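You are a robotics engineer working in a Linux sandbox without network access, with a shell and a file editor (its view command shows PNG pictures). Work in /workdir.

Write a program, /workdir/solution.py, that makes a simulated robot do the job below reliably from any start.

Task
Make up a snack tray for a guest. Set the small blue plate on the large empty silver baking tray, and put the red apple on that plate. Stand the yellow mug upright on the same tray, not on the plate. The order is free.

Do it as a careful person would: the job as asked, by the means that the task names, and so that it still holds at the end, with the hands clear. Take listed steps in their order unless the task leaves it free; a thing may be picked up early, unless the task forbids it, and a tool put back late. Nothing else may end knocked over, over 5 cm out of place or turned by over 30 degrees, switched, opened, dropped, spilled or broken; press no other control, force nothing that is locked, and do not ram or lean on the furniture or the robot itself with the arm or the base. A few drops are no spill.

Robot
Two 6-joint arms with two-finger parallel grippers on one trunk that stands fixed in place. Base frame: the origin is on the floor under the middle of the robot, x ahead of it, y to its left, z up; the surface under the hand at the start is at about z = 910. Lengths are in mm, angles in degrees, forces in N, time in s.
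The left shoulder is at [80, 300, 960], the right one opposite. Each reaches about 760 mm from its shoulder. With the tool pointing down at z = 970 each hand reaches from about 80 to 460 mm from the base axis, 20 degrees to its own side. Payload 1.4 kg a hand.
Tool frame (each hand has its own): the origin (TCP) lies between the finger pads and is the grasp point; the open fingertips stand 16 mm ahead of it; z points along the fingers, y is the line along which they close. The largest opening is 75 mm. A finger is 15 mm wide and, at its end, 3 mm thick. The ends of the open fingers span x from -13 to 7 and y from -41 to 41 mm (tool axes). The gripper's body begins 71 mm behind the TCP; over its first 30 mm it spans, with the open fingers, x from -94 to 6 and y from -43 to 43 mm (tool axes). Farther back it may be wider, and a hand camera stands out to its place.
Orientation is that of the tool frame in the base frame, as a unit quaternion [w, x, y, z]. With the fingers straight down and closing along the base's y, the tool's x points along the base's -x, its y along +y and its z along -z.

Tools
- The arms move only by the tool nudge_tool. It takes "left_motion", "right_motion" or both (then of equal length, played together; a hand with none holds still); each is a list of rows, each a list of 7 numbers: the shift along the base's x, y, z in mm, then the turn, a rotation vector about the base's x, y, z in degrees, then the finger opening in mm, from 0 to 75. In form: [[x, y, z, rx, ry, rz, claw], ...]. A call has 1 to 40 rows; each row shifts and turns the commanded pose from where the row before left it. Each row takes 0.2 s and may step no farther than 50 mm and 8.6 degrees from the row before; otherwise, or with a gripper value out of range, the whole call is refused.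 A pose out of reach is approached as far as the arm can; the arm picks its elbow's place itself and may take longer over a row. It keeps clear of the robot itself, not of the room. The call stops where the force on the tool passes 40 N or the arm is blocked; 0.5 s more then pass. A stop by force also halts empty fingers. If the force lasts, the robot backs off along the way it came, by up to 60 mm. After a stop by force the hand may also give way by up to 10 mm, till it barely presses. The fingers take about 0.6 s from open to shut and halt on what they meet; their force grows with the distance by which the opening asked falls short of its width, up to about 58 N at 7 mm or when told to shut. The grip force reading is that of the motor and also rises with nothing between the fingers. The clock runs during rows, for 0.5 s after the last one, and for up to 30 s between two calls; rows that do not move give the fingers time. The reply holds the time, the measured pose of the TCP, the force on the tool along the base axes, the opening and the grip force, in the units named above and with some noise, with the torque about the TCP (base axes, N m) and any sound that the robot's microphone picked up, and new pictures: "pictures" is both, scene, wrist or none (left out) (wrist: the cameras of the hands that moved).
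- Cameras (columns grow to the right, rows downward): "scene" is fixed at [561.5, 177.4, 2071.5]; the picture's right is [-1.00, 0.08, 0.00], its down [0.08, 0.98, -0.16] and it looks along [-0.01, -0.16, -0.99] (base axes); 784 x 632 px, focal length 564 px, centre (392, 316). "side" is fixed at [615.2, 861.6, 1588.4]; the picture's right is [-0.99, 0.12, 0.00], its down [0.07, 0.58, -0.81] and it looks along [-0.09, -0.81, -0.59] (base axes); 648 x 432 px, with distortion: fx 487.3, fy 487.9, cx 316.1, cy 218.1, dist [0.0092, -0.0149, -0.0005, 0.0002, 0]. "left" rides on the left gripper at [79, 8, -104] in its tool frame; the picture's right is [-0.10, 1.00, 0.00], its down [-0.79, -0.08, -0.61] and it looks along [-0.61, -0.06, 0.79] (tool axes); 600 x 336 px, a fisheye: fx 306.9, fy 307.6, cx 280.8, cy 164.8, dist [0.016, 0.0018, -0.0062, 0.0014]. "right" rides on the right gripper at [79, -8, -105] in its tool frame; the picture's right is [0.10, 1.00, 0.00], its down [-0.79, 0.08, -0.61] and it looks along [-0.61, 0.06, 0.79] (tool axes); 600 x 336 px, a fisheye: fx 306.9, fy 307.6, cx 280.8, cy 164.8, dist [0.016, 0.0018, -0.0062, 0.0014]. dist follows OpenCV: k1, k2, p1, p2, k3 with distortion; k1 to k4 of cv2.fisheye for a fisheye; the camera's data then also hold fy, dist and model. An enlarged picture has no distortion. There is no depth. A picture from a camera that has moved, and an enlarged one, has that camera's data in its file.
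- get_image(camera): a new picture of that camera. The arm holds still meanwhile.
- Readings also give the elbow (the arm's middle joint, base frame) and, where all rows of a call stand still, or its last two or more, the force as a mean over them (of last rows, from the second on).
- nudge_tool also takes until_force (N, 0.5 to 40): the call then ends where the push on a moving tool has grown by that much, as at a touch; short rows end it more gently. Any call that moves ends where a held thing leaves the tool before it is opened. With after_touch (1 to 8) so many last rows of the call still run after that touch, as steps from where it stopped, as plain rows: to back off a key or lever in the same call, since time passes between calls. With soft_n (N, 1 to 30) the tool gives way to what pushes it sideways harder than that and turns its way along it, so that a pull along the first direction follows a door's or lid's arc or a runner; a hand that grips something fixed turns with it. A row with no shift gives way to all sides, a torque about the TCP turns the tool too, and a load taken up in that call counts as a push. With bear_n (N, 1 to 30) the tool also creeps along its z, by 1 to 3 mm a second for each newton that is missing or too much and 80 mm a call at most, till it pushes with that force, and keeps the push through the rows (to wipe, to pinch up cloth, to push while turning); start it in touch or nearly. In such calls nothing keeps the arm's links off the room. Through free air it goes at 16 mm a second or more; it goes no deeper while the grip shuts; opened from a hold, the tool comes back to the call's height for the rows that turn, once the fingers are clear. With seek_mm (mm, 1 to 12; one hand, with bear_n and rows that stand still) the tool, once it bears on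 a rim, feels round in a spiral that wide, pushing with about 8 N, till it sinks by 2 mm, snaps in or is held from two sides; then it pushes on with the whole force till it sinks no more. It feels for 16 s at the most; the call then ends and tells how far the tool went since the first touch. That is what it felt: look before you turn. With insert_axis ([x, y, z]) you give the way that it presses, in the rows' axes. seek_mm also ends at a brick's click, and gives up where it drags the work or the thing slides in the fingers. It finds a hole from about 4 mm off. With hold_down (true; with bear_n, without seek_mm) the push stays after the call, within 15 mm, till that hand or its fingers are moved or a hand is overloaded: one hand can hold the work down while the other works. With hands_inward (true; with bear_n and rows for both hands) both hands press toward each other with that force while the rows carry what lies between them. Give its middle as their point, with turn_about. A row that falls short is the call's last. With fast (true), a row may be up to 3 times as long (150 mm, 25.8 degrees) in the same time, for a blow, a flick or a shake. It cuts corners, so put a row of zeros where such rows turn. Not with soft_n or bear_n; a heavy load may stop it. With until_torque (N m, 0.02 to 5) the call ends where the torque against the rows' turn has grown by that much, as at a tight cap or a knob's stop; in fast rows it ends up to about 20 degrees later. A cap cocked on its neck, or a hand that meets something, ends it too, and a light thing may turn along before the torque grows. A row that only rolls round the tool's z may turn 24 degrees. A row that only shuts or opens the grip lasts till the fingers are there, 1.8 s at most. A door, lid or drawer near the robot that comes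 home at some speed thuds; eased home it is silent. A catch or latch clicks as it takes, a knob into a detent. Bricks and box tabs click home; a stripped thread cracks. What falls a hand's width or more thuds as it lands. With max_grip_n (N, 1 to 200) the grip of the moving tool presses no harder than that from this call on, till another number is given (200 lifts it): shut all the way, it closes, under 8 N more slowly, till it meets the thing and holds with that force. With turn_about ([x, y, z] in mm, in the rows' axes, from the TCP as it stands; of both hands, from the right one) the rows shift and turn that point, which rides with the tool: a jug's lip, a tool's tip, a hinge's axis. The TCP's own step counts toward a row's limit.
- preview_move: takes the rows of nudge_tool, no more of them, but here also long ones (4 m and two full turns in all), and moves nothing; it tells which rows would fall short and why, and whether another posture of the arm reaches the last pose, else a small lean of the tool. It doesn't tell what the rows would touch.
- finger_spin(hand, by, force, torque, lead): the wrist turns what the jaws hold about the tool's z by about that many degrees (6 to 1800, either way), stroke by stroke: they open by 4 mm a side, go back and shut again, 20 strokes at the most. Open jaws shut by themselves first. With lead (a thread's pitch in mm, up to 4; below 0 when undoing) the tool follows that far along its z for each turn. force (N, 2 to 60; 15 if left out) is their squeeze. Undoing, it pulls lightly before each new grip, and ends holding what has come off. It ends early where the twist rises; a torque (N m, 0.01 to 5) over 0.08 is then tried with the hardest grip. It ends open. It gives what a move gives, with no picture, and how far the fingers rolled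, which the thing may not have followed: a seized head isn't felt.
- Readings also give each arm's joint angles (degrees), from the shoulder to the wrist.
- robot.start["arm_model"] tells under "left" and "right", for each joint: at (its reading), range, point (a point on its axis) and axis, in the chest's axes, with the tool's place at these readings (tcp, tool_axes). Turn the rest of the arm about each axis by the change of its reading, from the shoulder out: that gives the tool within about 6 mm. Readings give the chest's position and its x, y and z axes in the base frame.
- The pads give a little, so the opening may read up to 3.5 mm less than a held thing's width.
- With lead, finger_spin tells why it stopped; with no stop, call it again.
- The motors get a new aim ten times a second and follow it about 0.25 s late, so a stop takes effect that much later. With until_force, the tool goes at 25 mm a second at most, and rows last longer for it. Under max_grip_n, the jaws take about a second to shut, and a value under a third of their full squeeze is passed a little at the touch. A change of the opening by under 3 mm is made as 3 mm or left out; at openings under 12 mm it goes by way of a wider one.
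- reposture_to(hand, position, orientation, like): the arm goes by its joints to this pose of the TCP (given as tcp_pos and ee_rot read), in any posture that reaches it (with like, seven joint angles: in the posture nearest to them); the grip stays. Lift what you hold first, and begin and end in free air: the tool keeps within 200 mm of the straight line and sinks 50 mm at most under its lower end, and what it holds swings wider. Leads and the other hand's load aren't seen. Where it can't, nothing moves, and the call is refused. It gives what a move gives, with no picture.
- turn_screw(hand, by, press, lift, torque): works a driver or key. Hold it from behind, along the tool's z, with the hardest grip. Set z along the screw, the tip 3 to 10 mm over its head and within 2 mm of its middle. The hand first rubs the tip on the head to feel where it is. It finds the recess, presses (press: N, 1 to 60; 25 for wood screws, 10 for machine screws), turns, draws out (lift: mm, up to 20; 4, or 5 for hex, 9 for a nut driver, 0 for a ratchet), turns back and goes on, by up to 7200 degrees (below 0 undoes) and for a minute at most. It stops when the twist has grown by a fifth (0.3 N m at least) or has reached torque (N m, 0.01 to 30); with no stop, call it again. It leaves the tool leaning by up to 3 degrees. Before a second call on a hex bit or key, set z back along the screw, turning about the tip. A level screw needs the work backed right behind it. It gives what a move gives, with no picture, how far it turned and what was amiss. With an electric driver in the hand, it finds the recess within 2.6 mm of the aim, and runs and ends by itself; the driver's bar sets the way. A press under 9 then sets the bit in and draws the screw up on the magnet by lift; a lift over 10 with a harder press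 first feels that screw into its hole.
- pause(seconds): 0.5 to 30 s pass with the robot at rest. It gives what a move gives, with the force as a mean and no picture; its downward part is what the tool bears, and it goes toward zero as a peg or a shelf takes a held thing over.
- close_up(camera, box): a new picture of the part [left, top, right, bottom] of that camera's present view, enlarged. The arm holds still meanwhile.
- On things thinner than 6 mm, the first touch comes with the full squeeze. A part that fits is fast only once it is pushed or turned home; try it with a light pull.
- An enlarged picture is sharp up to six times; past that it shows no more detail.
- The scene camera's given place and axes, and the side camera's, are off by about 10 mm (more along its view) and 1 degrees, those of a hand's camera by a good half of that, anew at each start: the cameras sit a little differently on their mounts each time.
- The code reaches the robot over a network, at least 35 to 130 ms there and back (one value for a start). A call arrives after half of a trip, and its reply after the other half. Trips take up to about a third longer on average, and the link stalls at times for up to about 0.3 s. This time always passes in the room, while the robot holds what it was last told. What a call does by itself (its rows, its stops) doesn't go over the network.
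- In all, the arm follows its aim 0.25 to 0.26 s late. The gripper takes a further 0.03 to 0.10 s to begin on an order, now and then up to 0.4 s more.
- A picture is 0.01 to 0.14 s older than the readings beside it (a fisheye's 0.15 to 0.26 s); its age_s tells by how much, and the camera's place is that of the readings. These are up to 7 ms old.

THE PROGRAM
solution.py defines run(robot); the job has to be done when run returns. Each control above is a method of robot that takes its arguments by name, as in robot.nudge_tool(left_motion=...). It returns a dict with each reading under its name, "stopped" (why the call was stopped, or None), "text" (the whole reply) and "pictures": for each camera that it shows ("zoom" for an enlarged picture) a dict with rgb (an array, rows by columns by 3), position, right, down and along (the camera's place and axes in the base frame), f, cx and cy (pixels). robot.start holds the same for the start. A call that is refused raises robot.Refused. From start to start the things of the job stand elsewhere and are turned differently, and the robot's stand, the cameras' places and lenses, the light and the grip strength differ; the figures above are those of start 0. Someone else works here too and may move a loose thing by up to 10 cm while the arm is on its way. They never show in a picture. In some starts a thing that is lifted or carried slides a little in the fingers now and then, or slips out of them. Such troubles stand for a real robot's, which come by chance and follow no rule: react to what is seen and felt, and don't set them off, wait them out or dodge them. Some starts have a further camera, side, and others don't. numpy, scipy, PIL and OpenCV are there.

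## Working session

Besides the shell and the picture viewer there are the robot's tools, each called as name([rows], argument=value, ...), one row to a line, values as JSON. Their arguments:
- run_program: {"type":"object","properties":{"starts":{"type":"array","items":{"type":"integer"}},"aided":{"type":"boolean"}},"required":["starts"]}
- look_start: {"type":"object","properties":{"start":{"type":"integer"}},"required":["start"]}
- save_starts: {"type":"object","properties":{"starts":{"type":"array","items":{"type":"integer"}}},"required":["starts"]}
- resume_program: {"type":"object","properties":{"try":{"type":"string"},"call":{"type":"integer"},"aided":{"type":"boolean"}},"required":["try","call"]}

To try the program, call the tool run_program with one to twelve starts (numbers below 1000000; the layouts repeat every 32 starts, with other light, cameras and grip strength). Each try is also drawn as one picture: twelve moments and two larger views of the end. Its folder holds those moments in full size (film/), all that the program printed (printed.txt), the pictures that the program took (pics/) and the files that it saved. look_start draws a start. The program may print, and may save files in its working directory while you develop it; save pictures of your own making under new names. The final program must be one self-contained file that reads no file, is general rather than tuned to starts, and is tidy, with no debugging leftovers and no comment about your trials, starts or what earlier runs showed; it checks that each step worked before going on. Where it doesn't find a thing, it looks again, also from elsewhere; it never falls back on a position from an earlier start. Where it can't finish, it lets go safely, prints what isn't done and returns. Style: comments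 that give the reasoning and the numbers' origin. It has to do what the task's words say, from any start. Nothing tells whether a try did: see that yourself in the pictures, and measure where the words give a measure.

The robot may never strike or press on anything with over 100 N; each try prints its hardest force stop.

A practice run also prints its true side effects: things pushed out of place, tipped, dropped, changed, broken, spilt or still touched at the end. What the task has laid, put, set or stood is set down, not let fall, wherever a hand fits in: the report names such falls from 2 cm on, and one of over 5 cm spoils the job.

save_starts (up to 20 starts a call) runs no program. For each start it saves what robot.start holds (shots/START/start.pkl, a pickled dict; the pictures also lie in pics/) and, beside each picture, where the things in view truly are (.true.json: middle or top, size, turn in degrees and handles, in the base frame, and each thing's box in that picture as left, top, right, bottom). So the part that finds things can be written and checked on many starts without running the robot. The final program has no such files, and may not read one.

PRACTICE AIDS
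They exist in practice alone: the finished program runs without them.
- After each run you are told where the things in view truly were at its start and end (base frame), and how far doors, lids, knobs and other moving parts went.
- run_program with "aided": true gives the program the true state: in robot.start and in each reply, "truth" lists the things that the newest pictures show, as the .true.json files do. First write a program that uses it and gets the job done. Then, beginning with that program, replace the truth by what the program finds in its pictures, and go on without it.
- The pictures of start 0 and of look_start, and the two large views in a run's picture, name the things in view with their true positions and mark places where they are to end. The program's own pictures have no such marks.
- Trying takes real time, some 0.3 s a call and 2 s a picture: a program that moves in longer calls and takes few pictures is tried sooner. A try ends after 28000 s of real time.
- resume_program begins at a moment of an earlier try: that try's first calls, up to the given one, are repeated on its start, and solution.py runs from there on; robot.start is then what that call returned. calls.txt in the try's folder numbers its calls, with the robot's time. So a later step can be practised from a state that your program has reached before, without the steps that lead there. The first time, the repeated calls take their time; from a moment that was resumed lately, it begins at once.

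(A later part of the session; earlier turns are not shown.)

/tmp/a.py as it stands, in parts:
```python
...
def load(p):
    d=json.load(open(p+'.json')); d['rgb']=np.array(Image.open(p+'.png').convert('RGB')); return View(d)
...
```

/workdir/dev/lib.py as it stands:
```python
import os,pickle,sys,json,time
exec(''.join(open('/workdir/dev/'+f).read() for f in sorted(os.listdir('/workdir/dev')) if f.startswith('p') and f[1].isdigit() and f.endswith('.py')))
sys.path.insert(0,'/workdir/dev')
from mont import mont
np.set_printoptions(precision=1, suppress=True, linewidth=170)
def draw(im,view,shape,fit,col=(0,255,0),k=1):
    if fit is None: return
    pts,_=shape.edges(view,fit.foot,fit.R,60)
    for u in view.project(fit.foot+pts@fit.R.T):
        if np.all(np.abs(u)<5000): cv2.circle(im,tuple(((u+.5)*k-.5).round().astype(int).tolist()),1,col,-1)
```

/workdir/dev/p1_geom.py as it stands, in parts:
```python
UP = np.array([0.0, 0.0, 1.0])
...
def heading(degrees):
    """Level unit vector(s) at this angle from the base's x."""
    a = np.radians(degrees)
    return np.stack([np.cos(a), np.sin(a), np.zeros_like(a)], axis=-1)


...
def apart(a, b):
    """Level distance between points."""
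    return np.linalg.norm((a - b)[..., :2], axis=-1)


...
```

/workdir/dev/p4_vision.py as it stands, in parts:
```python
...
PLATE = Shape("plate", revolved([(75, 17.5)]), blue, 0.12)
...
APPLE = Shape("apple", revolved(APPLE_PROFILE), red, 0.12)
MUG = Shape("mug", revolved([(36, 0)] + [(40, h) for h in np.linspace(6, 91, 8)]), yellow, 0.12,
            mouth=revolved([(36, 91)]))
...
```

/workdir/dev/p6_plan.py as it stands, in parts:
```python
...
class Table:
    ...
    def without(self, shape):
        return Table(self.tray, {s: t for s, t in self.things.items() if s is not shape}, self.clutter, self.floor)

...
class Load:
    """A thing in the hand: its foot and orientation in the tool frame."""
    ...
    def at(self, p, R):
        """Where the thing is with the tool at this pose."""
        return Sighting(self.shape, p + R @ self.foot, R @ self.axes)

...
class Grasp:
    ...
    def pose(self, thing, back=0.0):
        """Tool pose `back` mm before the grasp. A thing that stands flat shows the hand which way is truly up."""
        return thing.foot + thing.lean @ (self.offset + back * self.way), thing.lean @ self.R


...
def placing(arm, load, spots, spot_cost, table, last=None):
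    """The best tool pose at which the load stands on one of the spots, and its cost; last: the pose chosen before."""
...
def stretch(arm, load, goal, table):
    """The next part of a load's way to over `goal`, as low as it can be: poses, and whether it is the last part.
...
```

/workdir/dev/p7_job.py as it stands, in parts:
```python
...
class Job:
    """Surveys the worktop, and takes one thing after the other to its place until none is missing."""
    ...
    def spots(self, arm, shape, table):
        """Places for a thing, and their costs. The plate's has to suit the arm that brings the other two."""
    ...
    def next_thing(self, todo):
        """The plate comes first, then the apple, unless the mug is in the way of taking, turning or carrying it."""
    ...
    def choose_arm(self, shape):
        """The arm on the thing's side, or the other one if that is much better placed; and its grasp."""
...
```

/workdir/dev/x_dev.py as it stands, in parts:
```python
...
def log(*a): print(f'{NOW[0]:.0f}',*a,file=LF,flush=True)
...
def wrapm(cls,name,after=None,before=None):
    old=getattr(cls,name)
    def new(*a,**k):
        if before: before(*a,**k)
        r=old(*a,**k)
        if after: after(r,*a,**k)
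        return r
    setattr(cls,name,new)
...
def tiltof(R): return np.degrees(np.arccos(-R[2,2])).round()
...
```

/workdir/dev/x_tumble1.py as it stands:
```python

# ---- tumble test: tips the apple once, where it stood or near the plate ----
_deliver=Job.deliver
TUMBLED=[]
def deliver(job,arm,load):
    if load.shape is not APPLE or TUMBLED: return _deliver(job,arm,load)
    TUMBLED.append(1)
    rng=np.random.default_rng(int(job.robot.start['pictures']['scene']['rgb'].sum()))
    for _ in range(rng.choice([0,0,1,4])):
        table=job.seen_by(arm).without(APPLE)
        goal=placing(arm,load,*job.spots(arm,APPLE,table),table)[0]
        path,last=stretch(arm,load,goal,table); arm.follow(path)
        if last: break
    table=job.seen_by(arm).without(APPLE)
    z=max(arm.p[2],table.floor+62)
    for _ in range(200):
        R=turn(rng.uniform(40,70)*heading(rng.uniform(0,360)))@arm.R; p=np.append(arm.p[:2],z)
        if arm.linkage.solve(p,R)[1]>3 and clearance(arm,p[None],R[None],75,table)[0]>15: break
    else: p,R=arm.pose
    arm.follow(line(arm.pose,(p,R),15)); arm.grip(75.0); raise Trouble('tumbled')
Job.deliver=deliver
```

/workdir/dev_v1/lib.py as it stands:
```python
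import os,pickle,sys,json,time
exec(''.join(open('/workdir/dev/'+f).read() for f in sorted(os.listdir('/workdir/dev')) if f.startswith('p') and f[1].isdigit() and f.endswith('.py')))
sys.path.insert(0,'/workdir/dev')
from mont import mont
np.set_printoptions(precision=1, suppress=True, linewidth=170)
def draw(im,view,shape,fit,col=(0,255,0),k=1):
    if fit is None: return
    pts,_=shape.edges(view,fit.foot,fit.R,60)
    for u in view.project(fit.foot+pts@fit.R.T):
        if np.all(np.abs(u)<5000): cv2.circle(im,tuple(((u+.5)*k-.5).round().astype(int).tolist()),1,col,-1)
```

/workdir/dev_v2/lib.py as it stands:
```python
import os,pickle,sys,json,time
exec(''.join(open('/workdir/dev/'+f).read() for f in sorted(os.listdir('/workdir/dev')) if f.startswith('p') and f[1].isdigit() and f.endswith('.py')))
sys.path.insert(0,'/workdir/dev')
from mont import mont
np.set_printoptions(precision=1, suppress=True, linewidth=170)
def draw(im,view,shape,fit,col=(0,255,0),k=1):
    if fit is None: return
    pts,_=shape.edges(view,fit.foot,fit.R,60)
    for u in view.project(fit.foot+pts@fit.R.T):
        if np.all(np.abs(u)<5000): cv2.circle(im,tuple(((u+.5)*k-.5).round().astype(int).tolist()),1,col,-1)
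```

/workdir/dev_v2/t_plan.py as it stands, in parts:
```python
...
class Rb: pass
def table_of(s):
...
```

```bash
cd /workdir && for s in 12 23 46 4 9 18; do echo == $s; awk '/tumbled/{f=1} f{print}' runs/040_start$s/log.txt | grep "stem\|BERTH\|TROUBLE\|NONE\|PLAN.*apple\|LOWER\|in tool\|DISAG\|recovered" | sed 's/mug_first [A-Za-z]* //; s/ y \[.*//' | cut -c1-130 | awk '{k=$0; sub(/^[0-9]+/,"",k); if(k!=p) print; p=k}' | head -$([ $s = 12 ] && echo 45 || echo 30) | grep -v "PLAN" ; done
```

```text
== 12
170 TROUBLE tumbled
177 recovered T[628. 522. 942.] tilt125 yaw-137
177    stem 125/160 T[628. 522. 942.] tilt125 yaw-137
177    BERTH [497.3 438.6 910. ]
210    apple in tool [-0.6 -0.4  2.4]
221   LOWER to [480.2 459.2 957.2] tilt 15.0 yaw 29
225 TROUBLE the left arm stopped: stopped in row 1 (left hand): the held thing left the tool; the commanded pose is now the measur
232 recovered T[101. 404.  30.] tilt180 yaw-45
242    stem 0/0 T[101. 404.  30.] tilt180 yaw-45
250  v31 locate apple NONE T[101. 404.  30.] tilt180 yaw-45
250 TROUBLE the apple is not seen where it was
256 recovered T[101. 404.  30.] tilt180 yaw-45
265    stem 0/0 T[101. 404.  30.] tilt180 yaw-45
272  v33 locate apple NONE T[101. 404.  30.] tilt180 yaw-45
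272 TROUBLE the apple is not seen where it was
279 recovered T[101. 404.  30.] tilt180 yaw-45
288    stem 0/0 T[101. 404.  30.] tilt180 yaw-45
298  v35 locate apple NONE T[101. 404.  30.] tilt180 yaw-45
298 TROUBLE the apple is not seen where it was
304 recovered T[101. 404.  30.] tilt180 yaw-45
314    stem 0/0 T[101. 404.  30.] tilt180 yaw-45
325  v37 locate apple NONE T[101. 404.  30.] tilt180 yaw-45
325 TROUBLE the apple is not seen where it was
331 recovered T[101. 404.  30.] tilt180 yaw-45
341    stem 0/0 T[101. 404.  30.] tilt180 yaw-45
351  v39 locate apple NONE T[101. 404.  30.] tilt180 yaw-45
351 TROUBLE the apple is not seen where it was
358 recovered T[101. 404.  30.] tilt180 yaw-45
367    stem 0/0 T[101. 404.  30.] tilt180 yaw-45
377  v41 locate apple NONE T[101. 404.  30.] tilt180 yaw-45
377 TROUBLE the apple is not seen where it was
384 recovered T[101. 404.  30.] tilt180 yaw-45
== 23
177 TROUBLE tumbled
185 recovered T[606. 458. 940.] tilt51 yaw-111
185    stem 51/160 T[606. 458. 940.] tilt51 yaw-111
185    BERTH [488.9 350.6 910. ]
214    apple in tool [-1.1 -0.9  3.2]
227   LOWER to [473.5 372.8 958.8] tilt 12.0 yaw 31
240    stem 0/0 T[478. 372. 940.] tilt0 yaw-89
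261    apple in tool [-1.7  0.1  4.7]
277   LOWER to [583.4 110.8 963.2] tilt 40.0 yaw -37
288    stem 0/0 T[588. 114. 949.] tilt0 yaw-106
== 46
205 TROUBLE tumbled
213 recovered T[643. 175. 942.] tilt125 yaw27
213    stem 125/-120 T[643. 175. 942.] tilt125 yaw27
213    BERTH [540.4 249.7 910. ]
238    apple in tool [ 4.  -2.4 11.4]
251   LOWER to [547.3 279.4 947.3] tilt 51.0 yaw -3
263    stem 87/-70 T[559. 285. 941.] tilt87 yaw14
263    BERTH [540.4 249.7 910. ]
290    apple in tool [-2.6 -0.3  1.5]
300   LOWER to [542.4 276.4 935.1] tilt 51.0 yaw -3
311    stem 51/-100 T[560. 273. 940.] tilt51 yaw-5
311    BERTH [540.4 249.7 910. ]
329  v39 locate apple NONE T[560. 273. 940.] tilt51 yaw-5
329 TROUBLE the apple is not seen where it was
337 recovered T[560. 273. 940.] tilt51 yaw-5
337    stem 51/-90 T[560. 273. 940.] tilt51 yaw-5
337    BERTH [540.4 249.7 910. ]
364    apple in tool [ 2.9 -1.3 13.1]
375   LOWER to [553.  280.  943.2] tilt 51.0 yaw -9
387    stem 0/0 T[566. 282. 940.] tilt0 yaw40
401  v46 locate apple NONE T[483. 309. 940.] tilt0 yaw22
== 4
209 TROUBLE tumbled
216 recovered T[602.  71. 949.] tilt0 yaw59
216    stem 0/0 T[602.  71. 949.] tilt0 yaw59
== 9
120 TROUBLE tumbled
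126 recovered T[712. 238. 940.] tilt51 yaw75
126    stem 51/-80 T[712. 238. 940.] tilt51 yaw75
126    BERTH [613.7 382.9 910. ]
174   LOWER to [ 447.1   19.3 1016.1] tilt 34.0 yaw -31
185    stem 51/-80 T[712. 238. 940.] tilt51 yaw75
185    BERTH [535.7 439.6 910. ]
216    apple in tool [ 5.9 -1.7 11.4]
230   LOWER to [528.9 434.1 972.1] tilt 51.0 yaw 16
243    stem 51/-40 T[537. 425. 940.] tilt51 yaw115
243    BERTH [535.7 439.6 910. ]
273    apple in tool [2.3 0.5 9.7]
284   LOWER to [531.5 440.1 957.3] tilt 50.0 yaw 17
295    stem 0/0 T[535. 440. 940.] tilt0 yaw155
319    apple in tool [2.  0.1 6.1]
335   LOWER to [555.6 180.9 966.6] tilt 29.0 yaw -13
350    stem 0/0 T[558. 186. 949.] tilt0 yaw124
== 18
213 TROUBLE tumbled
223 recovered T[631. 203. 940.] tilt51 yaw50
223    stem 51/-100 T[631. 203. 940.] tilt51 yaw50
223    BERTH [538.7 357.3 910. ]
246    apple in tool [ 2.5 -1.6 12.3]
262   LOWER to [540.1 362.  950. ] tilt 54.0 yaw 1
273    stem 0/0 T[550. 363. 940.] tilt0 yaw126
301    apple in tool [ 0.4 -0.5  4.3]
319   LOWER to [594.3  58.2 955.5] tilt 43.0 yaw -31
331    stem 0/0 T[602.  58. 949.] tilt0 yaw87
```

View /workdir/runs/040_start12/film.png

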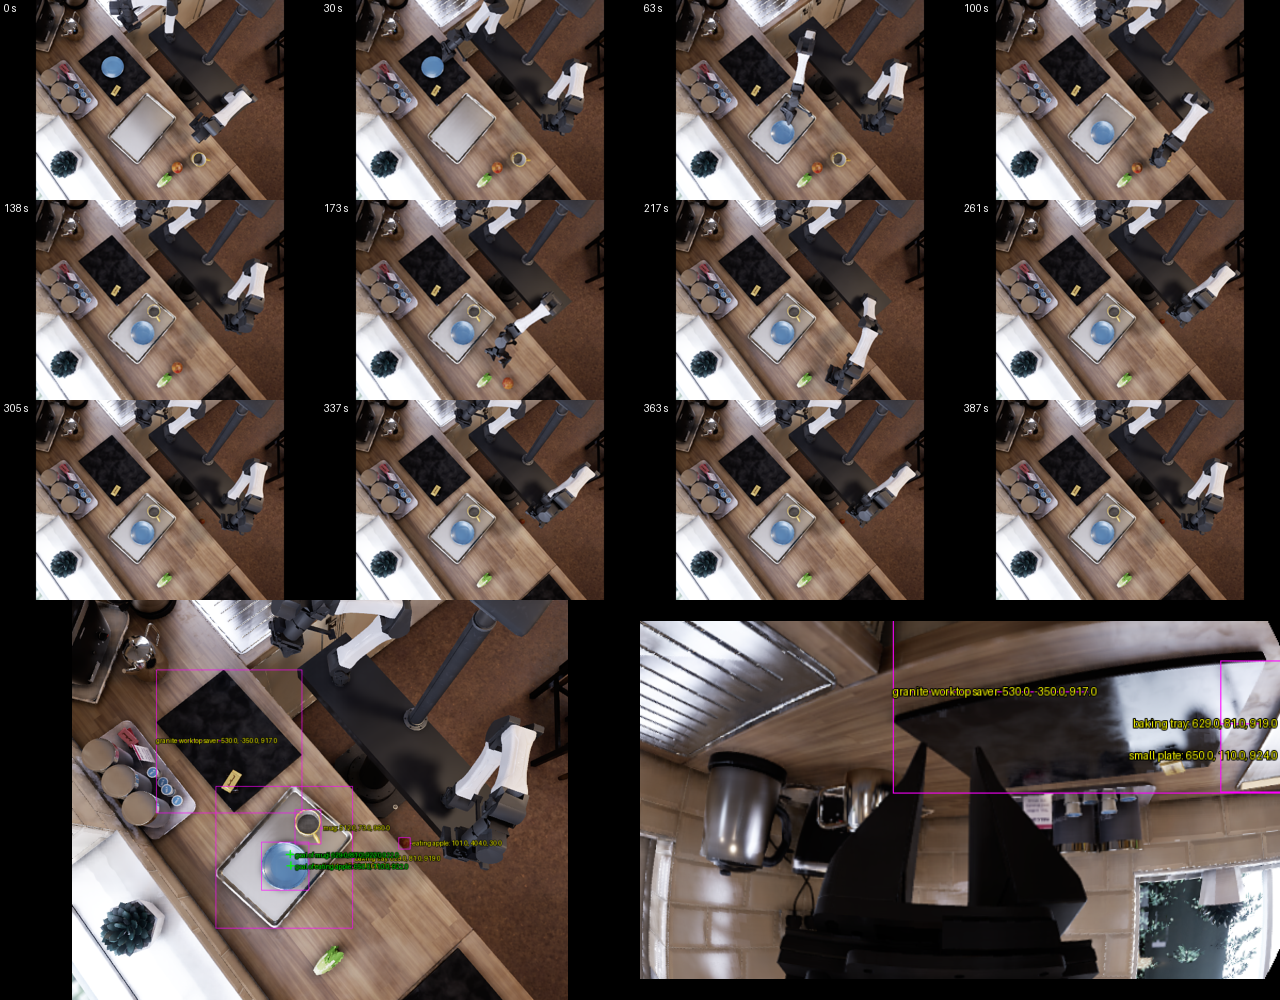

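```bash
cd /workdir && awk '$1>=200 && $1<=243' runs/040_start12/log.txt | cut -c1-210; grep -n "" runs/040_start12/calls.txt | awk -F'[ :]+' '{print}' | sed -n '150,172p' | cut -c1-170; ls runs/040_start12/film
```

```text
201  v27 locate apple [626.5 532.1 927.7] d [ 0.5 -4.2  0.7] up [0. 0.] m0.89 v0.00 tool [ 0.7 -5.1 86.2] w74.9 T[628. 522. 942.] tilt125 yaw-137
203  v28 locate apple [625.1 530.3 926.2] d [-1.4 -1.8 -1.5] up [0. 0.] m0.89 v0.00 tool [-0.8 -1.6 49.9] w74.9 T[628. 522. 942.] tilt125 yaw-137
205  v29 locate apple [625.3 529.2 925.2] d [ 0.2 -1.2 -1. ] up [0. 0.] m0.98 v0.00 tool [-1.1 -1.1 25.3] w74.9 T[628. 522. 942.] tilt125 yaw-137
205    offset [-15.9  20.7  15.2] 
210    apple in tool [-0.6 -0.4  2.4]
212    grip 0.0 61.1 31.6 [624.  529.8 955.7]
217    move 7 to [552.2 494.3 977.2] tilt 32.0 err [ 3.6  2.4 -2.4] zmax 977.0
217    bearings [-15.9  20.7  15.2]
221    move 8 to [480.2 459.2 977.2] tilt 16.0 err [ 1.   1.1 -0.2] zmax 977.0
221    bearings [-15.9  20.7  15.2]
221   LOWER to [480.2 459.2 957.2] tilt 15.0 yaw 29
225    TEXT ['stopped in row 1 (left hand): the held thing left the tool; the commanded pose is now the measured one']
225 TROUBLE the left arm stopped: stopped in row 1 (left hand): the held thing left the tool; the commanded pose is now the measured one
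225 recover at [481.2 460.3 971.8] 37.4 T[255. 458. 809.] tilt138 yaw-172
226    TEXT ['heard: thud']
226    grip 75.0 74.9 0.1 [481.4 459.9 971.2]
232    move 11 to [ 222.4  393.8 1064.3] tilt 29.0 err [-17.2  -9.8  -2.4] zmax 1115.0
232 recovered T[101. 404.  30.] tilt180 yaw-45
232 SIDE VIEW
238    move 7 to [ 247.5  299.9 1064.3] tilt 32.0 err [ 5.3 -2.3 -3.2] zmax 1064.0
242    stem 0/0 T[101. 404.  30.] tilt180 yaw-45
242 v30 SURVEY tray [645.2  68.7 910. ] 9 m1.00 | plate [663.7  97.2 914. ] m0.96 | mug [522.2  42.2 914. ] m0.87 h80 | apple [478.7  54.3 914. ] m0.72 clutter 133
242 PLAN left apple mug_first False cost 0.93 1.12 tilt 43.0 yaw -29 y [ 0.3  0.9 -0.2]
150:150 238.0 s get_image
151:151 239.9 s nudge_tool
152:152 241.9 s nudge_tool
153:153 242.1 s close_up
154:154 247.3 s nudge_tool
155:155 247.4 s get_image
156:156 249.8 s nudge_tool
157:157 251.0 s nudge_tool
158:158 252.8 s nudge_tool
159:159 255.7 s nudge_tool
160:160 255.8 s get_image
161:161 257.5 s get_image
162:162 260.6 s nudge_tool
163:163 260.8 s get_image
164:164 262.7 s nudge_tool
165:165 264.6 s nudge_tool
166:166 264.7 s close_up
167:167 269.8 s nudge_tool
168:168 269.9 s get_image
169:169 272.3 s nudge_tool
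170:170 273.5 s nudge_tool
171:171 275.3 s nudge_tool
172:172 278.6 s nudge_tool
00_0s.png
01_30s.png
02_63s.png
03_100s.png
04_138s.png
05_173s.png
06_217s.png
07_261s.png
08_305s.png
09_337s.png
10_363s.png
11_387s.png
```

```bash
cd /workdir && cat >> dev/x_dev.py <<'EOF'
def _hold(r,arm,reply):
    t=TRUTH.get('eating apple')
    if getattr(arm,'opening',75)==0 and arm.width>30 and t and 'truth' in reply: log('     hold',arm.width,reply[arm.side+'_finger_force'],arm.R.T@(np.array(t['centre'])-arm.p),t['tilt'],'tooltilt',tiltof(arm.R))
wrapm(Arm,'_read',_hold)
EOF
cat dev/p[0-9]_*.py dev/x_dev.py dev/x_tumble1.py > solution.py; grep -n " 2[01][0-9]\.[0-9] s\| 22[0-6]\.[0-9] s" runs/040_start12/calls.txt | cut -d: -f2 | paste - - - - - -
```

```text
125 200.6 s nudge_tool	126 202.0 s nudge_tool	127 202.9 s nudge_tool	128 204.1 s nudge_tool	129 204.9 s nudge_tool	130 205.9 s nudge_tool
131 206.8 s nudge_tool	132 207.6 s nudge_tool	133 208.8 s nudge_tool	134 209.6 s nudge_tool	135 211.5 s nudge_tool	136 212.3 s nudge_tool
137 213.5 s nudge_tool	138 214.4 s nudge_tool	139 216.9 s nudge_tool	140 217.0 s get_image	141 221.1 s nudge_tool	142 221.2 s get_image
143 224.6 s nudge_tool	144 225.8 s nudge_tool				
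```

run_program(starts=[12,44,76], aided=true)

```text
start 12: the program ran to its end; ended at 817 s after 504 calls; force stops 0; side effects: none; picture: runs/041_start12/film.png
truly, at the start (base frame, mm): small plate middle [529.0, -363.0, 934.0], turned 81.0 degrees; baking tray middle [629.0, 81.0, 919.0], turned 9.0 degrees; eating apple middle [617.0, 411.0, 940.0], turned 145.0 degrees; mug middle [472.0, 463.0, 956.0], turned 133.0 degrees; granite worktop saver middle [530.0, -350.0, 917.0], turned -178.0 degrees; teapot lid middle [578.0, -745.0, 1037.0], turned -180.0 degrees; lettuce heart middle [728.0, 420.0, 933.0], turned -180.0 degrees
truly, at the end (base frame, mm): small plate middle [654.0, 87.0, 924.0], turned 138.0 degrees; baking tray middle [618.0, 68.0, 919.0], turned 5.0 degrees; eating apple middle [640.0, 98.0, 949.0], turned -160.0 degrees; mug middle [513.0, 56.0, 960.0], turned 76.0 degrees; granite worktop saver middle [530.0, -350.0, 917.0], turned -178.0 degrees
Looking again: tumbled
Looking again: the left arm stopped: stopped in row 5 (left hand): the held thing left the tool; the commanded pose is now the measured one
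Looking again: the left arm stopped: stopped in row 7 (left hand): the held thing left the tool; the commanded pose is now the measured one
Looking again: the apple is not seen where it was
Looking again: the plate is not seen where it was
Looking again: the plate is out of reach
The snack tray is made up.

start 44: the program ran to its end; ended at 326 s after 230 calls; force stops 0; side effects: milk pot was pushed out of place; picture: runs/041_start44/film.png
truly, at the start (base frame, mm): small plate middle [529.0, -363.0, 934.0], turned 81.0 degrees; baking tray middle [629.0, 81.0, 919.0], turned 9.0 degrees; eating apple middle [617.0, 411.0, 940.0], turned 145.0 degrees; mug middle [472.0, 463.0, 956.0], turned 133.0 degrees; granite worktop saver middle [530.0, -350.0, 917.0], turned -178.0 degrees; teapot lid middle [578.0, -745.0, 1037.0], turned -180.0 degrees; lettuce heart middle [728.0, 420.0, 933.0], turned -180.0 degrees
truly, at the end (base frame, mm): small plate middle [651.0, 107.0, 924.0], turned 124.0 degrees; baking tray middle [629.0, 81.0, 919.0], turned 9.0 degrees; eating apple middle [641.0, 119.0, 949.0], turned 79.0 degrees; mug middle [509.0, 70.0, 960.0], turned 77.0 degrees; granite worktop saver middle [530.0, -350.0, 917.0], turned -178.0 degrees
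Looking again: the plate is not seen where it was
Looking again: tumbled
The snack tray is made up.

start 76: the program ran to its end; ended at 439 s after 309 calls; force stops 0; side effects: none; picture: runs/041_start76/film.png
truly, at the start (base frame, mm): small plate middle [529.0, -363.0, 934.0], turned 81.0 degrees; baking tray middle [629.0, 81.0, 919.0], turned 9.0 degrees; eating apple middle [617.0, 411.0, 940.0], turned 145.0 degrees; mug middle [472.0, 463.0, 956.0], turned 133.0 degrees; granite worktop saver middle [530.0, -350.0, 917.0], turned -178.0 degrees; teapot lid middle [578.0, -745.0, 1037.0], turned -180.0 degrees; lettuce heart middle [728.0, 420.0, 933.0], turned -180.0 degrees
truly, at the end (base frame, mm): small plate middle [648.0, 117.0, 924.0], turned 114.0 degrees; baking tray middle [629.0, 81.0, 919.0], turned 9.0 degrees; eating apple middle [646.0, 130.0, 949.0], turned 147.0 degrees; mug middle [516.0, 80.0, 960.0], turned 78.0 degrees; granite worktop saver middle [530.0, -350.0, 917.0], turned -178.0 degrees
Looking again: tumbled
The snack tray is made up.
```

```bash
cd /workdir && for s in 12 44 76; do echo == $s; grep "hold\|TROUBLE\|grip 0.0 [56]\|recovered" runs/041_start$s/log.txt | awk '/grip/{printf "\n%s G%s:",$1,$4; next} /hold/{gsub(/[\[\]]/,""); k=sprintf("%s(%d,%d)",$3,$5,$7); if(k!=p) printf " %s",k; p=k; next} /TROUBLE/{printf " !%s %s %s %s",$1,$4,$5,$6; next} {printf " %s%s%s %s",$3,$4,$5,$6}' | cut -c1-330; echo; done
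```

```text
== 12

35 G5.4: 65.3(6,8)
166 G65.3: 65.3(7,8) 65.3(7,10) 65.3(8,7) 65.3(10,6) 65.3(12,3) 65.3(2,-3) !183    T[655.92.949.] tilt51 63.4(22,12)
224 G63.4: 63.4(23,13) 63.4(22,13) 63.4(23,13) !230 left arm stopped: T[646.90.949.] tilt51 65.3(17,4)
276 G65.3: 65.3(16,5) 65.3(17,5) 65.3(18,5) 65.3(14,9) !290 left arm stopped: T[568.166.944.] tilt51 65.9(15,1)
323 G65.9: 65.9(15,2) 65.9(14,2) 65.9(15,2) 65.9(16,2) 65.9(12,6) 65.9(11,8) 65.9(10,11) 65.9(10,10) 65.9(9,10) 65.9(10,10) 65.9(9,11) 65.9(9,9) 65.9(10,10) 64.0(-2,2)
385 G64.0: 64.0(5,10) 64.3(18,3) 61.8(17,4) 61.8(18,4) 61.8(17,4) 61.8(19,5) !423 apple is not T[483.453.940.] tilt0 62.4(4,6)
458 G62.4: 62.4(5,6) 62.4(5,7) 62.4(6,7) 62.7(21,25) 62.7(24,23) 62.7(26,22) 62.7(30,17) 62.7(34,12) 62.7(35,11) 62.7(36,11) 62.7(35,11) 62.7(34,10) 62.7(32,11) 62.7(33,11) 62.7(32,10) 62.7(33,11) 62.7(34,12) !516 plate is not T[682.2.931.] tilt9 !549 plate is out T[679.18.924.] tilt0 61.4(15,3)
657 G61.4: 61.4(15,4) 61.4(14,4) 61.4(15,2) 60.2(10,4) 60.2(5,5) 60.2(2,3) 60.2(0,2) 60.2(0,3) 60.2(0,2) 60.2(0,1) 60.2(0,2) 65.6(1,9)
725 G65.6: 65.6(2,9) 65.6(1,10) 65.6(-4,2) 65.3(-5,2) 65.3(-5,3) 65.3(-5,2) 65.3(-4,2) 65.3(-5,2) 65.3(-4,1) 65.3(-5,2) 64.0(4,6)
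777 G64.0: 64.0(5,6) 64.0(5,7) 64.0(6,6) 64.0(8,4) 63.0(13,0) 63.0(14,0) 63.0(13,0) 63.0(14,1) 63.0(13,1) 63.0(12,0)

== 44
 !26 plate is not T[574.-452. 934.] 65.2(7,7)
190 G65.2: 65.2(7,8) 65.2(8,8) 65.2(9,6) 65.2(8,14) !199    T[637.355.940.] tilt51 65.0(12,21)
235 G65.0: 64.8(13,21) 64.8(12,21) 64.8(14,21) 64.8(16,23) 64.8(17,25) 64.8(16,25) 64.8(16,24) 64.8(16,25) 64.4(6,15)
284 G64.4: 64.4(7,15) 64.4(6,15) 64.4(7,15) 64.4(8,14) 64.4(12,13) 64.3(16,11) 64.3(17,12) 64.3(16,11) 64.3(17,12)

== 76

35 G5.2: 65.8(4,16)
168 G65.8: 65.5(5,16) 65.5(4,16) 65.5(5,16) 65.1(-1,13) !176    T[688.348.942.] tilt125 65.8(15,27)
212 G65.8: 65.8(15,28) 65.8(16,26) 65.8(13,24) 65.8(13,25) 65.8(14,24) 65.8(13,24) 65.8(13,25) 65.8(13,24) 65.8(12,24) 65.8(13,24) 63.0(-4,7)
271 G63.0: 63.0(-6,7) 63.0(-5,7) 63.0(-5,8) 63.0(2,14) 63.0(2,15) 63.0(1,14) 63.0(2,14) 63.0(1,14) 63.0(2,15) 66.1(-3,5)
317 G66.1: 66.1(-2,5) 66.1(5,12) 66.1(4,12) 66.1(5,11) 66.1(4,12) 66.1(4,11) 66.1(5,11) 64.0(-4,4)
362 G64.0: 64.0(-5,4) 64.0(4,12) 64.0(3,11) 64.0(4,12) 64.0(5,12) 65.5(5,13)
406 G65.5: 65.5(5,14) 65.5(7,12) 65.5(9,11) 65.5(14,9) 65.5(14,10) 65.5(15,10)
```

```bash
cd /workdir && awk '$1<=100' runs/041_start44/log.txt | cut -c1-200
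```

```text
3    move 8 to [ 222.7  394.1 1064.2] tilt 33.0 err [-0.7  0.8 -0.2] zmax 1064.0
4 cal left 0.74 [  79.3    3.6 -107. ]
7    move 8 to [ 222.7 -393.7 1064.2] tilt 33.0 err [-0.4  0.2  0.5] zmax 1064.0
8 cal right 0.57 [ 80.6  -2.9 -98.7]
8    stem 0/0 T[617. 411. 940.] tilt0 yaw145
8 v0 SURVEY tray [610.3  97.2 910. ] 9 m1.00 | plate [ 510.1 -341.1  924. ] m0.99 | mug [468.9 468.3 910. ] m0.72 h135 | apple [600.8 426.7 910. ] m1.00 clutter 129
8 PLAN right plate mug_first True cost 0.0 0.3 tilt 60.0 yaw -5 y [ 0.5 -0.   0.9]
17    move 17 to [ 367.7 -323.  1006.3] tilt 59.0 err [-0.1  0.1 -2.7] zmax 1065.0
20  v1 locate plate [ 527.7 -350.9  908.9] d [ 17.6  -9.7 -15.1] up [1.1 0.5] m1.00 v0.86 tool [-14.6  17.5 178.8] w20.5 T[ 529. -363.  934.] tilt0 yaw81
20    offset [ 17.6  -9.7 -15.1] 
20 PLAN right plate mug_first True cost 0.0 0.59 tilt 60.0 yaw -6 y [ 0.5 -0.1  0.9]
22  v2 locate plate [ 528.4 -349.7  908.7] d [ 0.7  1.2 -0.2] up [1.5 0.4] m1.00 v0.77 tool [ -0.7  33.5 145.3] w20.5 T[ 529. -363.  934.] tilt0 yaw81
26  v3 locate plate NONE T[ 574. -452.  934.] tilt0 yaw79
26 TROUBLE the plate is not seen where it was
26 recover at [ 426.9 -334.3  951.5] 20.5 T[ 574. -452.  934.] tilt0 yaw79
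26    grip 20.0 20.5 0.1 [ 426.9 -334.4  951.6]
34    move 17 to [ 222.7 -393.7 1064.2] tilt 32.0 err [-0.3 -0.8 -1.1] zmax 1064.0
34 recovered T[ 574. -452.  934.] tilt0 yaw79
34    stem 0/0 T[617. 411. 940.] tilt0 yaw145
34 v4 SURVEY tray [610.4  97.2 910. ] 9 m1.00 | plate [ 553.5 -428.4  924. ] m1.00 | mug [468.9 468.3 910. ] m0.73 h135 | apple [600.9 426.6 910. ] m1.00 clutter 129
34 PLAN right plate mug_first True cost 0.0 0.59 tilt 60.0 yaw -15 y [ 0.5 -0.1  0.9]
42    move 19 to [ 433.8 -395.8  991.2] tilt 60.0 err [ 0.8 -0.4  3.8] zmax 1063.0
45  v5 locate plate [ 577.  -439.7  906.5] d [ 5.9 -1.6 -2.4] up [1.8 0.6] m1.00 v0.79 tool [ -5.1  12.2 164.8] w20.5 T[ 574. -452.  934.] tilt0 yaw79
45    offset [ 23.5 -11.3 -17.5] 
45 PLAN right plate mug_first True cost 0.0 0.7 tilt 60.0 yaw -15 y [ 0.5 -0.1  0.9]
47  v6 locate plate [ 575.8 -438.8  907.1] d [-1.1  0.9  0.6] up [2.  0.3] m1.00 v0.77 tool [ -2.7  35.2 145.5] w20.5 T[ 574. -452.  934.] tilt0 yaw79
50  v7 locate plate [ 576.5 -443.1  908.5] d [ 0.7 -4.4  1.4] up [2.  0.5] m1.00 v0.81 tool [ -8.1  34.9 102.5] w20.5 T[ 574. -452.  934.] tilt0 yaw79
52  v8 locate plate [ 577.6 -443.5  909. ] d [ 1.1 -0.3  0.5] up [1.9 0.5] m1.00 v0.80 tool [-6.4 35.1 84.1] w20.5 T[ 574. -452.  934.] tilt0 yaw79
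52    offset [ 24.1 -15.1 -15. ] 
57    grip 0.0 4.0 53.9 [ 515.1 -422.1  933.5]
61  v9 locate plate [ 581.2 -444.5  935.9] d [1.8 2.2 2.1] up [1.7 5.9] m0.96 v0.60 tool [-0.1 32.7 60.7] w4.0 T[ 577. -449.  959.] tilt5 yaw83
64    move 10 to [ 609.8 -340.   950.3] tilt 58.0 err [-0.1  0.6  2.3] zmax 950.0
65  v10 locate plate [ 679.4 -346.8  930.7] d [ 1.2  0.8 -0.4] up [0.4 4.7] m0.98 v0.61 tool [ 0.7 33.  61.9] w4.0 T[ 675. -353.  955.] tilt4 yaw93
68    move 9 to [ 696.8 -282.8  950.9] tilt 58.0 err [-2.1 -0.9  0.6] zmax 951.0
69  v11 locate plate [ 764.8 -281.2  929.7] d [ 0.2 -0.2  0.2] up [-0.  4.] m0.91 v0.61 tool [ 0.7 33.3 61.9] w4.0 T[ 762. -287.  952.] tilt3 yaw101
72    move 10 to [ 702.  -158.9  958.6] tilt 58.0 err [ 3.3 -0.7 -1.6] zmax 959.0
72  v12 locate plate [ 773.4 -148.7  935.3] d [-0.9 -0.7 -0. ] up [0.2 3.1] m0.98 v0.61 tool [ 0.1 32.8 61.2] w4.0 T[ 772. -152.  958.] tilt2 yaw108
75    move 8 to [666.1 -81.  961.9] tilt 58.0 err [-0.8 -1.7 -4. ] zmax 962.0
76  v13 locate plate [731.9 -64.1 935.2] d [0.1 1.2 0. ] up [0.9 2. ] m0.85 v0.61 tool [ 1.2 33.  61.6] w4.0 T[731. -68. 957.] tilt1 yaw113
78    move 8 to [626.7  -3.9 961.9] tilt 58.0 err [-1.9  1.4 -2.2] zmax 962.0
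79  v14 locate plate NONE T[689.  19. 958.] tilt0 yaw118
79    bearings [ 23.4 -13.5 -15. ]
82    move 8 to [587.5  76.3 957.9] tilt 60.0 err [ 1.1 -1.3  6.7] zmax 958.0
83  v15 locate plate NONE T[650. 103. 965.] tilt2 yaw123
83    bearings [ 22.9 -13.2 -15. ]
87   LOWER to [587.1  76.5 919.9] tilt 59.0 yaw 28
92      down [939.9, 929.6, 925.4, 923.9, 923.2]
93    grip 20.0 19.6 0.1 [590.4  77.2 924.6]
```

View /workdir/runs/041_start44/film.png

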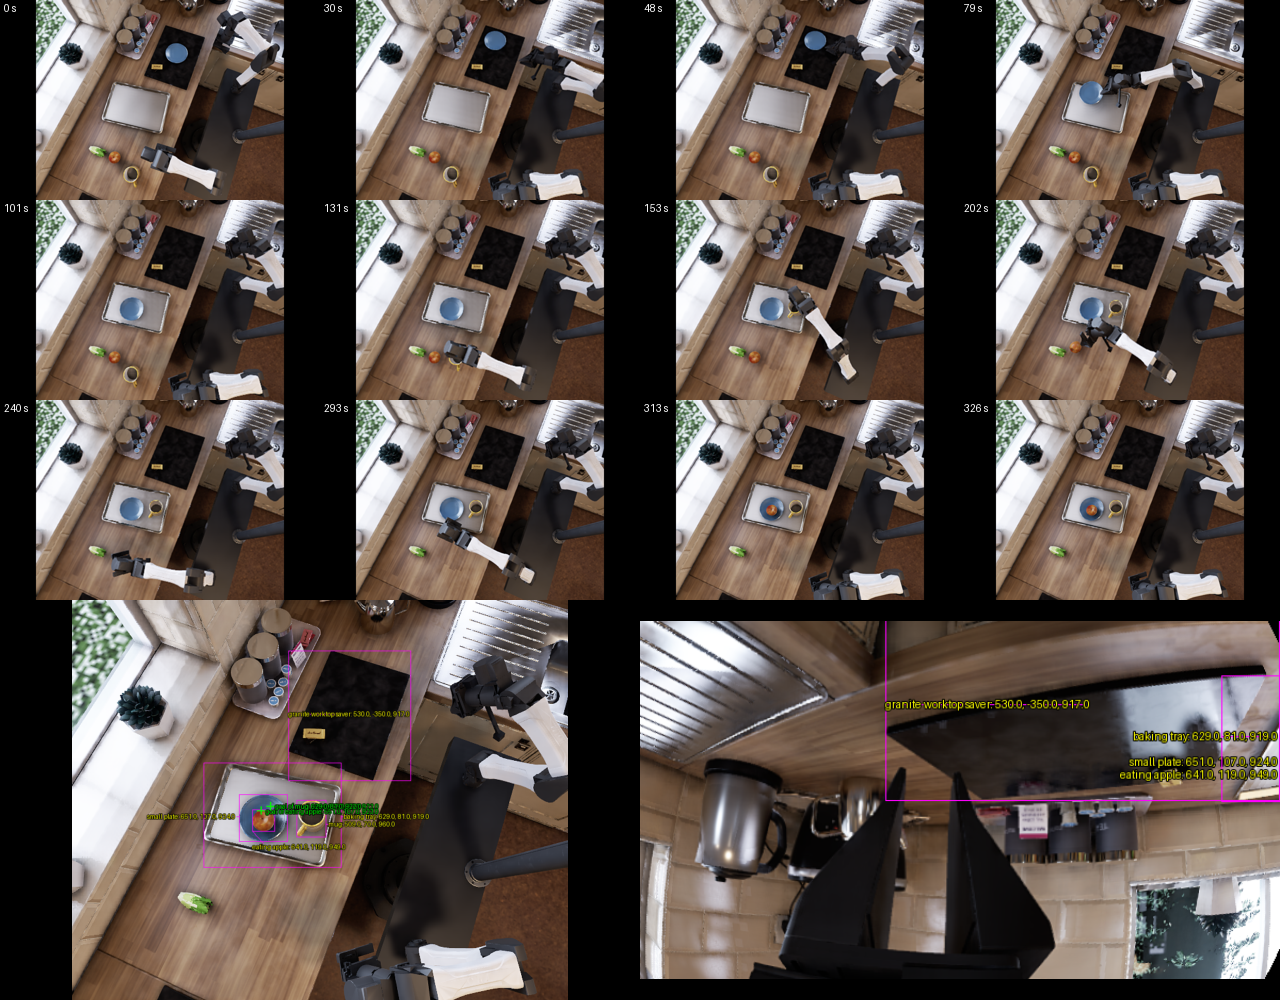

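```bash
cd /workdir; awk '$1>=452 && $1<=600' runs/041_start12/log.txt | grep -v "offset\|bearings\|settle" | cut -c1-185; ls runs/041_start12/film | tr '\n' ' '
```

```text
453  v55 locate apple [476.9 455.9 921.7] d [-2.2 -2.3 -1.4] up [0. 0.] m1.16 v0.00 tool [-1.  -0.7 19.2] w74.9 T[483. 453. 940.] tilt0 yaw-54
457    apple in tool [-4.5  0.2 -1.9]
458      hold 62.4 25.9 [ 4.7 -7.5  6.4] 0 tooltilt 49.0
458    grip 0.0 62.4 25.9 [478.1 455.4 947.8]
459      hold 62.4 25.9 [ 5.1 -7.9  6.6] 0 tooltilt 49.0
460      hold 62.4 25.9 [ 5.  -7.2  7.1] 1 tooltilt 48.0
461      hold 62.4 26.2 [ 6.1 -7.8  7.3] 0 tooltilt 49.0
464      hold 62.7 31.1 [21.5 -1.1 25. ] 49 tooltilt 49.0
464    move 10 to [532.6 341.1 971.9] tilt 49.0 err [0.4 1.8 1.7] zmax 972.0
467      hold 62.7 31.2 [24.2  3.1 23.8] 49 tooltilt 49.0
467    move 10 to [587.3 227.3 983.9] tilt 49.0 err [-2.4  2.3  1. ] zmax 984.0
470      hold 62.7 31.2 [26.2  3.4 22. ] 49 tooltilt 49.0
470    move 7 to [613.2 170.6 987.9] tilt 49.0 err [ 1.6 -0.2  0.3] zmax 988.0
470 v56 CHANGED tray [645.3  68.7 910. ] 9 m1.00 | plate [669.5  77.3 914. ] m0.83 | mug [535.1  24.8 914. ] m0.86 h80 | apple [498.4 438.5 910. ] m1.00
475      hold 62.7 31.4 [30.2  3.1 17.9] 50 tooltilt 49.0
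475    move 8 to [646.7  95.2 991.9] tilt 49.0 err [1.5 6.5 3.6] zmax 992.0
475 v57 CHANGED tray [645.3  68.7 910. ] 9 m1.00 | plate [688.5  13.8 914. ] m0.73 | mug [535.1  24.8 914. ] m0.86 h80 | apple [498.4 438.5 910. ] m1.00
480      hold 62.7 31.4 [34.4 -6.7 12.7] 59 tooltilt 57.0
480    move 8 to [656.6  33.5 989.5] tilt 57.0 err [-0.8 -9.1  1.8] zmax 989.0
480 v58 CHANGED tray [645.3  68.7 910. ] 9 m1.00 | plate [696.3 -10.6 914. ] m0.68 | mug [535.1  24.8 914. ] m0.86 h80 | apple [498.4 438.5 910. ] m1.00
483      hold 62.7 31.5 [35.1 -6.8 11.2] 62 tooltilt 61.0
484      hold 62.7 31.2 [36.3 -6.1 11.6] 63 tooltilt 62.0
486      hold 62.7 31.4 [35.5 -4.7 11.8] 63 tooltilt 63.0
486      hold 62.7 30.7 [34.3 -4.4 10.5] 59 tooltilt 64.0
487      hold 62.7 30.6 [32.5 -4.3 11.2] 59 tooltilt 64.0
487   LOWER to [666.8   9.9 957.5] tilt 62.0 yaw -53
488      hold 62.7 31.1 [33.7 -5.  11.2] 58 tooltilt 63.0
489      hold 62.7 31.1 [33.4 -4.9 11.6] 58 tooltilt 63.0
490      hold 62.7 30.7 [32.3 -4.4 10.4] 58 tooltilt 63.0
491      hold 62.7 31.6 [33.1 -4.1 11. ] 59 tooltilt 64.0
494      hold 62.7 30.6 [34.8 -5.9 12.3] 59 tooltilt 64.0
494      down [989.3, 989.2, 987.6, 988.5]
495    grip 75.0 74.9 0.0 [668.4   9.6 990.9]
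502    move 21 to [ 222.4  393.8 1064.3] tilt 34.0 err [0.6 0.5 3.3] zmax 1118.0
502    stem 51/130 T[668.  17. 954.] tilt58 yaw-151
502 v59 SURVEY tray [645.3  68.4 910. ] 9 m0.91 | plate [696.9 -10.8 914. ] m0.93 | mug [535.1  24.4 914. ] m0.85 h75 | apple [681.3   6.7 919. ] m1.00 clutter 132
502    BERTH [497.3 438.7 910. ]
502 PLAN right plate mug_first False cost 28.51 29.46 tilt 60.0 yaw 40 y [0.4 0.3 0.9]
502 PLAN left plate mug_first False cost 72.97 73.61 tilt 60.0 yaw -60 y [ 0.2 -0.4  0.9]
511    move 20 to [571.4 -83.6 980.2] tilt 59.0 err [-3.2  0.8 -2.9] zmax 1091.0
513  v60 locate plate [712.   17.6 875.9] d [ 27.5  12.8 -22. ] up [ 6.8 11.9] m0.68 v0.79 tool [-14.1  20.3 196.5] w20.2 T[682.   2. 931.] tilt9 yaw93
513 PLAN right plate mug_first False cost 2.97 5.15 tilt 60.0 yaw 40 y [0.4 0.3 0.9]
516  v61 locate plate [705.2  -4.1 877. ] d [ -6.8 -21.7   1.1] up [ 7.4 15.9] m0.56 v0.66 tool [-14.3  17.6 132.9] w20.2 T[682.   2. 931.] tilt9 yaw93
516 TROUBLE the plate is not seen where it was
516 recover at [610.2 -54.4 968.9] 20.2 T[682.   2. 931.] tilt9 yaw93
517    grip 20.0 20.2 0.0 [610.2 -54.3 968.8]
525    move 17 to [ 222.3 -394.  1064.3] tilt 34.0 err [-0.6 -1.4  1.2] zmax 1093.0
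525 recovered T[682.   2. 931.] tilt9 yaw93
525    stem 51/130 T[668.  17. 954.] tilt58 yaw-151
525 v62 SURVEY tray [645.3  68.5 910. ] 9 m0.91 | plate [696.9 -10.8 914. ] m0.93 | mug [535.   24.3 914. ] m0.85 h75 | apple [681.2   6.7 919. ] m1.00 clutter 133
525    BERTH [497.3 438.7 910. ]
525 PLAN right plate mug_first False cost 29.26 31.37 tilt 60.0 yaw 40 y [0.4 0.3 0.9]
525 PLAN left plate mug_first False cost 73.87 74.5 tilt 60.0 yaw -60 y [ 0.2 -0.4  0.9]
534    move 22 to [598.9 -70.7 958.2] tilt 59.0 err [-4.4  3.1 -0.3] zmax 1096.0
537  v63 locate plate [731.7  17.5 872.2] d [19.7 -0.1 -3.7] up [ 5.1 12.3] m0.69 v0.78 tool [-22.5  26.2 175.2] w20.2 T[682.   2. 931.] tilt9 yaw93
537 PLAN right plate mug_first False cost 5.58 8.81 tilt 60.0 yaw 39 y [0.4 0.3 0.9]
540  v64 locate plate [732.2   9.4 862.2] d [  0.5  -8.1 -10. ] up [ 3.6 12.1] m0.56 v0.69 tool [-10.   24.9 148.5] w20.2 T[682.   2. 931.] tilt9 yaw93
545  v65 locate plate [726.5  18.6 870.2] d [-5.8  9.2  8. ] up [ 6.5 12.4] m0.63 v0.58 tool [  9.   17.6 104.2] w19.8 T[690.  28. 926.] tilt2 yaw105
549  v66 locate plate [742.1  26.1 857.1] d [ 15.7   7.5 -13.1] up [ 5.2 13.6] m0.60 v0.59 tool [ -6.   21.9 109.8] w19.8 T[696.  39. 924.] tilt0 yaw106
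549 TROUBLE the plate is out of reach
549 recover at [662.1 -23.  929.6] 19.8 T[696.  39. 924.] tilt0 yaw106
550    grip 20.0 19.8 0.0 [662.2 -23.  929.6]
562    move 24 to [ 222.3 -394.  1064.3] tilt 27.0 err [-18.    4.1 -10.3] zmax 1123.0
562 recovered T[679.  18. 924.] tilt0 yaw101
562    stem 51/150 T[664.  28. 949.] tilt51 yaw-148
562 v67 SURVEY tray [634.2  55.6 910. ] 5 m1.00 | plate [693.7   4.6 914. ] m0.99 | mug [521.9  26.  914. ] m0.74 h75 | apple [676.9  18.1 919. ] m1.00 clutter 133
562    BERTH [497.3 438.7 910. ]
562 PLAN left plate mug_first False cost 6.04 6.5 tilt 60.0 yaw -66 y [-0.2  0.5 -0.9]
562 PLAN right plate mug_first False cost 27.47 29.18 tilt 60.0 yaw 40 y [0.4 0.3 0.9]
572    move 17 to [ 610.2  151.5 1008.1] tilt 60.0 err [-1.6  0.1 -4.3] zmax 1124.0
575  v68 locate plate [686.8  12.2 915.7] d [ 14.6  -9.7 -10. ] up [-9.  -2.8] m0.64 v0.86 tool [-13.3 -19.1 172.3] w19.8 T[679.  18. 924.] tilt0 yaw101
575 PLAN left plate mug_first False cost 3.1 3.85 tilt 60.0 yaw -67 y [-0.2  0.5 -0.9]
580  v69 locate plate [685.6  10.6 914.7] d [-1.3 -1.6 -1. ] up [-9.3 -2.6] m0.68 v0.82 tool [ -2.  -28.6 149.5] w19.8 T[679.  18. 924.] tilt0 yaw101
583  v70 locate plate [681.5   8.7 916.6] d [-4.1 -1.9  1.9] up [-9.4 -2.5] m0.64 v0.80 tool [ -0.3 -36.2 100. ] w19.8 T[679.  18. 924.] tilt0 yaw101
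585  v71 locate plate [680.5   8.  917.4] d [-0.9 -0.7  0.8] up [-9.1 -2.4] m0.68 v0.82 tool [ -4.3 -33.   83.6] w19.8 T[679.  18. 924.] tilt0 yaw101
588    grip 0.0 3.5 54.7 [645.4  68.4 936.3]
594  v72 locate plate NONE T[674.  17. 951.] tilt2 yaw99
600    move 12 to [587.3 109.3 992.3] tilt 55.0 err [ -5.8  -2.  -12.1] zmax 992.0
600  v73 locate plate NONE T[645.  86. 949.] tilt10 yaw137
00_0s.png 01_64s.png 02_145s.png 03_243s.png 04_353s.png 05_461s.png 06_511s.png 07_636s.png 08_676s.png 09_732s.png 10_793s.png 11_817s.png 
```

```bash
cd /workdir; python3 - <<'EOF'
import json,glob,numpy as np
seen={}
for f in glob.glob('shots/*/pics/000_*.true.json'):
    T=json.load(open(f))['things']; g=[t for t in T if t['name']=='granite worktop saver']
    if not g: continue
    for t in T:
        d=np.array(t['centre'])-[*g[0]['centre'][:2],910] if 'centre' in t else None
        if d is not None and 0<d[2]<200 and abs(d[1])<900: seen.setdefault(t['name'],set()).add((int(round(d[0],-1)),int(round(d[1],-1)),tuple(int(x) for x in t['size'])))
for k,v in seen.items():
    if len(v)<12 and k not in('granite worktop saver',): print(k,sorted(v)[:7])
EOF
cat > dev/t_carry2.py <<'EOF'
exec(open('dev/t_plan.py').read().split('def one(')[0])
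def one(a):
    s,d=a
    rb=Rb(); rb.start=pickle.load(open(f'shots/{s}/start.pkl','rb')); job=Job(rb); job.table=table=table_of(s)
    b=table.clutter[-1]; b[3]=956; board=b[:3]-[85,135,0]
    if d is not None: table.things[PLATE].foot=table.things[PLATE].foot+100*heading(d)
    f=table.things[PLATE].foot
    if apart(f,b[:3])<112 or np.any(np.abs(f-board)[:2]>[105,165]): return None
    job.next_thing([PLATE,APPLE,MUG]); shape=PLATE
    arm,g=job.choose_arm(shape); th=table.things[shape]; others=table.without(shape)
    p,R=g.pose(th); load=Load(th,p,R)
    goal,c=placing(arm,load,*job.spots(arm,shape,others),others)
    arm.p,arm.R=p+25*UP,R; arm.width=4; feet=[]
    for k in range(12):
        path,last=stretch(arm,load,goal,others); arm.p,arm.R=path[-1]; feet+=[load.at(*x).foot for x in path]
        if last: break
    feet=np.array(feet); rel=feet-board
    tea=np.hypot(np.maximum(190-rel[:,0],0),np.maximum(rel[:,1]-110,0)).min()-75
    return s,d,int(feet[:,2].max()-910),int(apart(feet,b[:3]).min()-75-33),int(tea),k+1,int(rel[:,0].min())
if __name__=='__main__':
    import multiprocessing as mp
    with mp.Pool(2) as P: out=[o for o in P.map(one,[(s,d) for s in range(32) for d in (None,s*45%360,(s*45+135)%360,300+s%3*30)]) if o]
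    a=np.array([o[2:] for o in out]); print(len(out),'cases; height>52:',(a[:,0]>52).sum(),'biscuit<10:',(a[:,1]<10).sum(),'tea<20:',(a[:,2]<20).sum(),'stretches',np.bincount(a[:,3]),'xmin',a[:,4].min())
    print([o for o in out if o[2]>52 or o[3]<10 or o[4]<20][:24])
EOF
time python3 dev/t_carry2.py
```

```text
teapot lid [(50, -400, (92, 92, 41))]
teapot [(40, -400, (207, 122, 118))]
lettuce heart [(200, 770, (105, 48, 46))]
wrapped biscuit [(80, 130, (56, 34, 9)), (80, 140, (56, 34, 9))]
93 cases; height>52: 0 biscuit<10: 0 tea<20: 3 stretches [ 0  0  0 10 51 29  3] xmin -101
[(0, 300, 42, 30, -75, 6, 77), (12, 315, 42, 20, -75, 5, 69), (12, 300, 46, 19, -75, 5, 49)]
real	0m51.984s
user	1m36.916s
sys	0m4.030s
```

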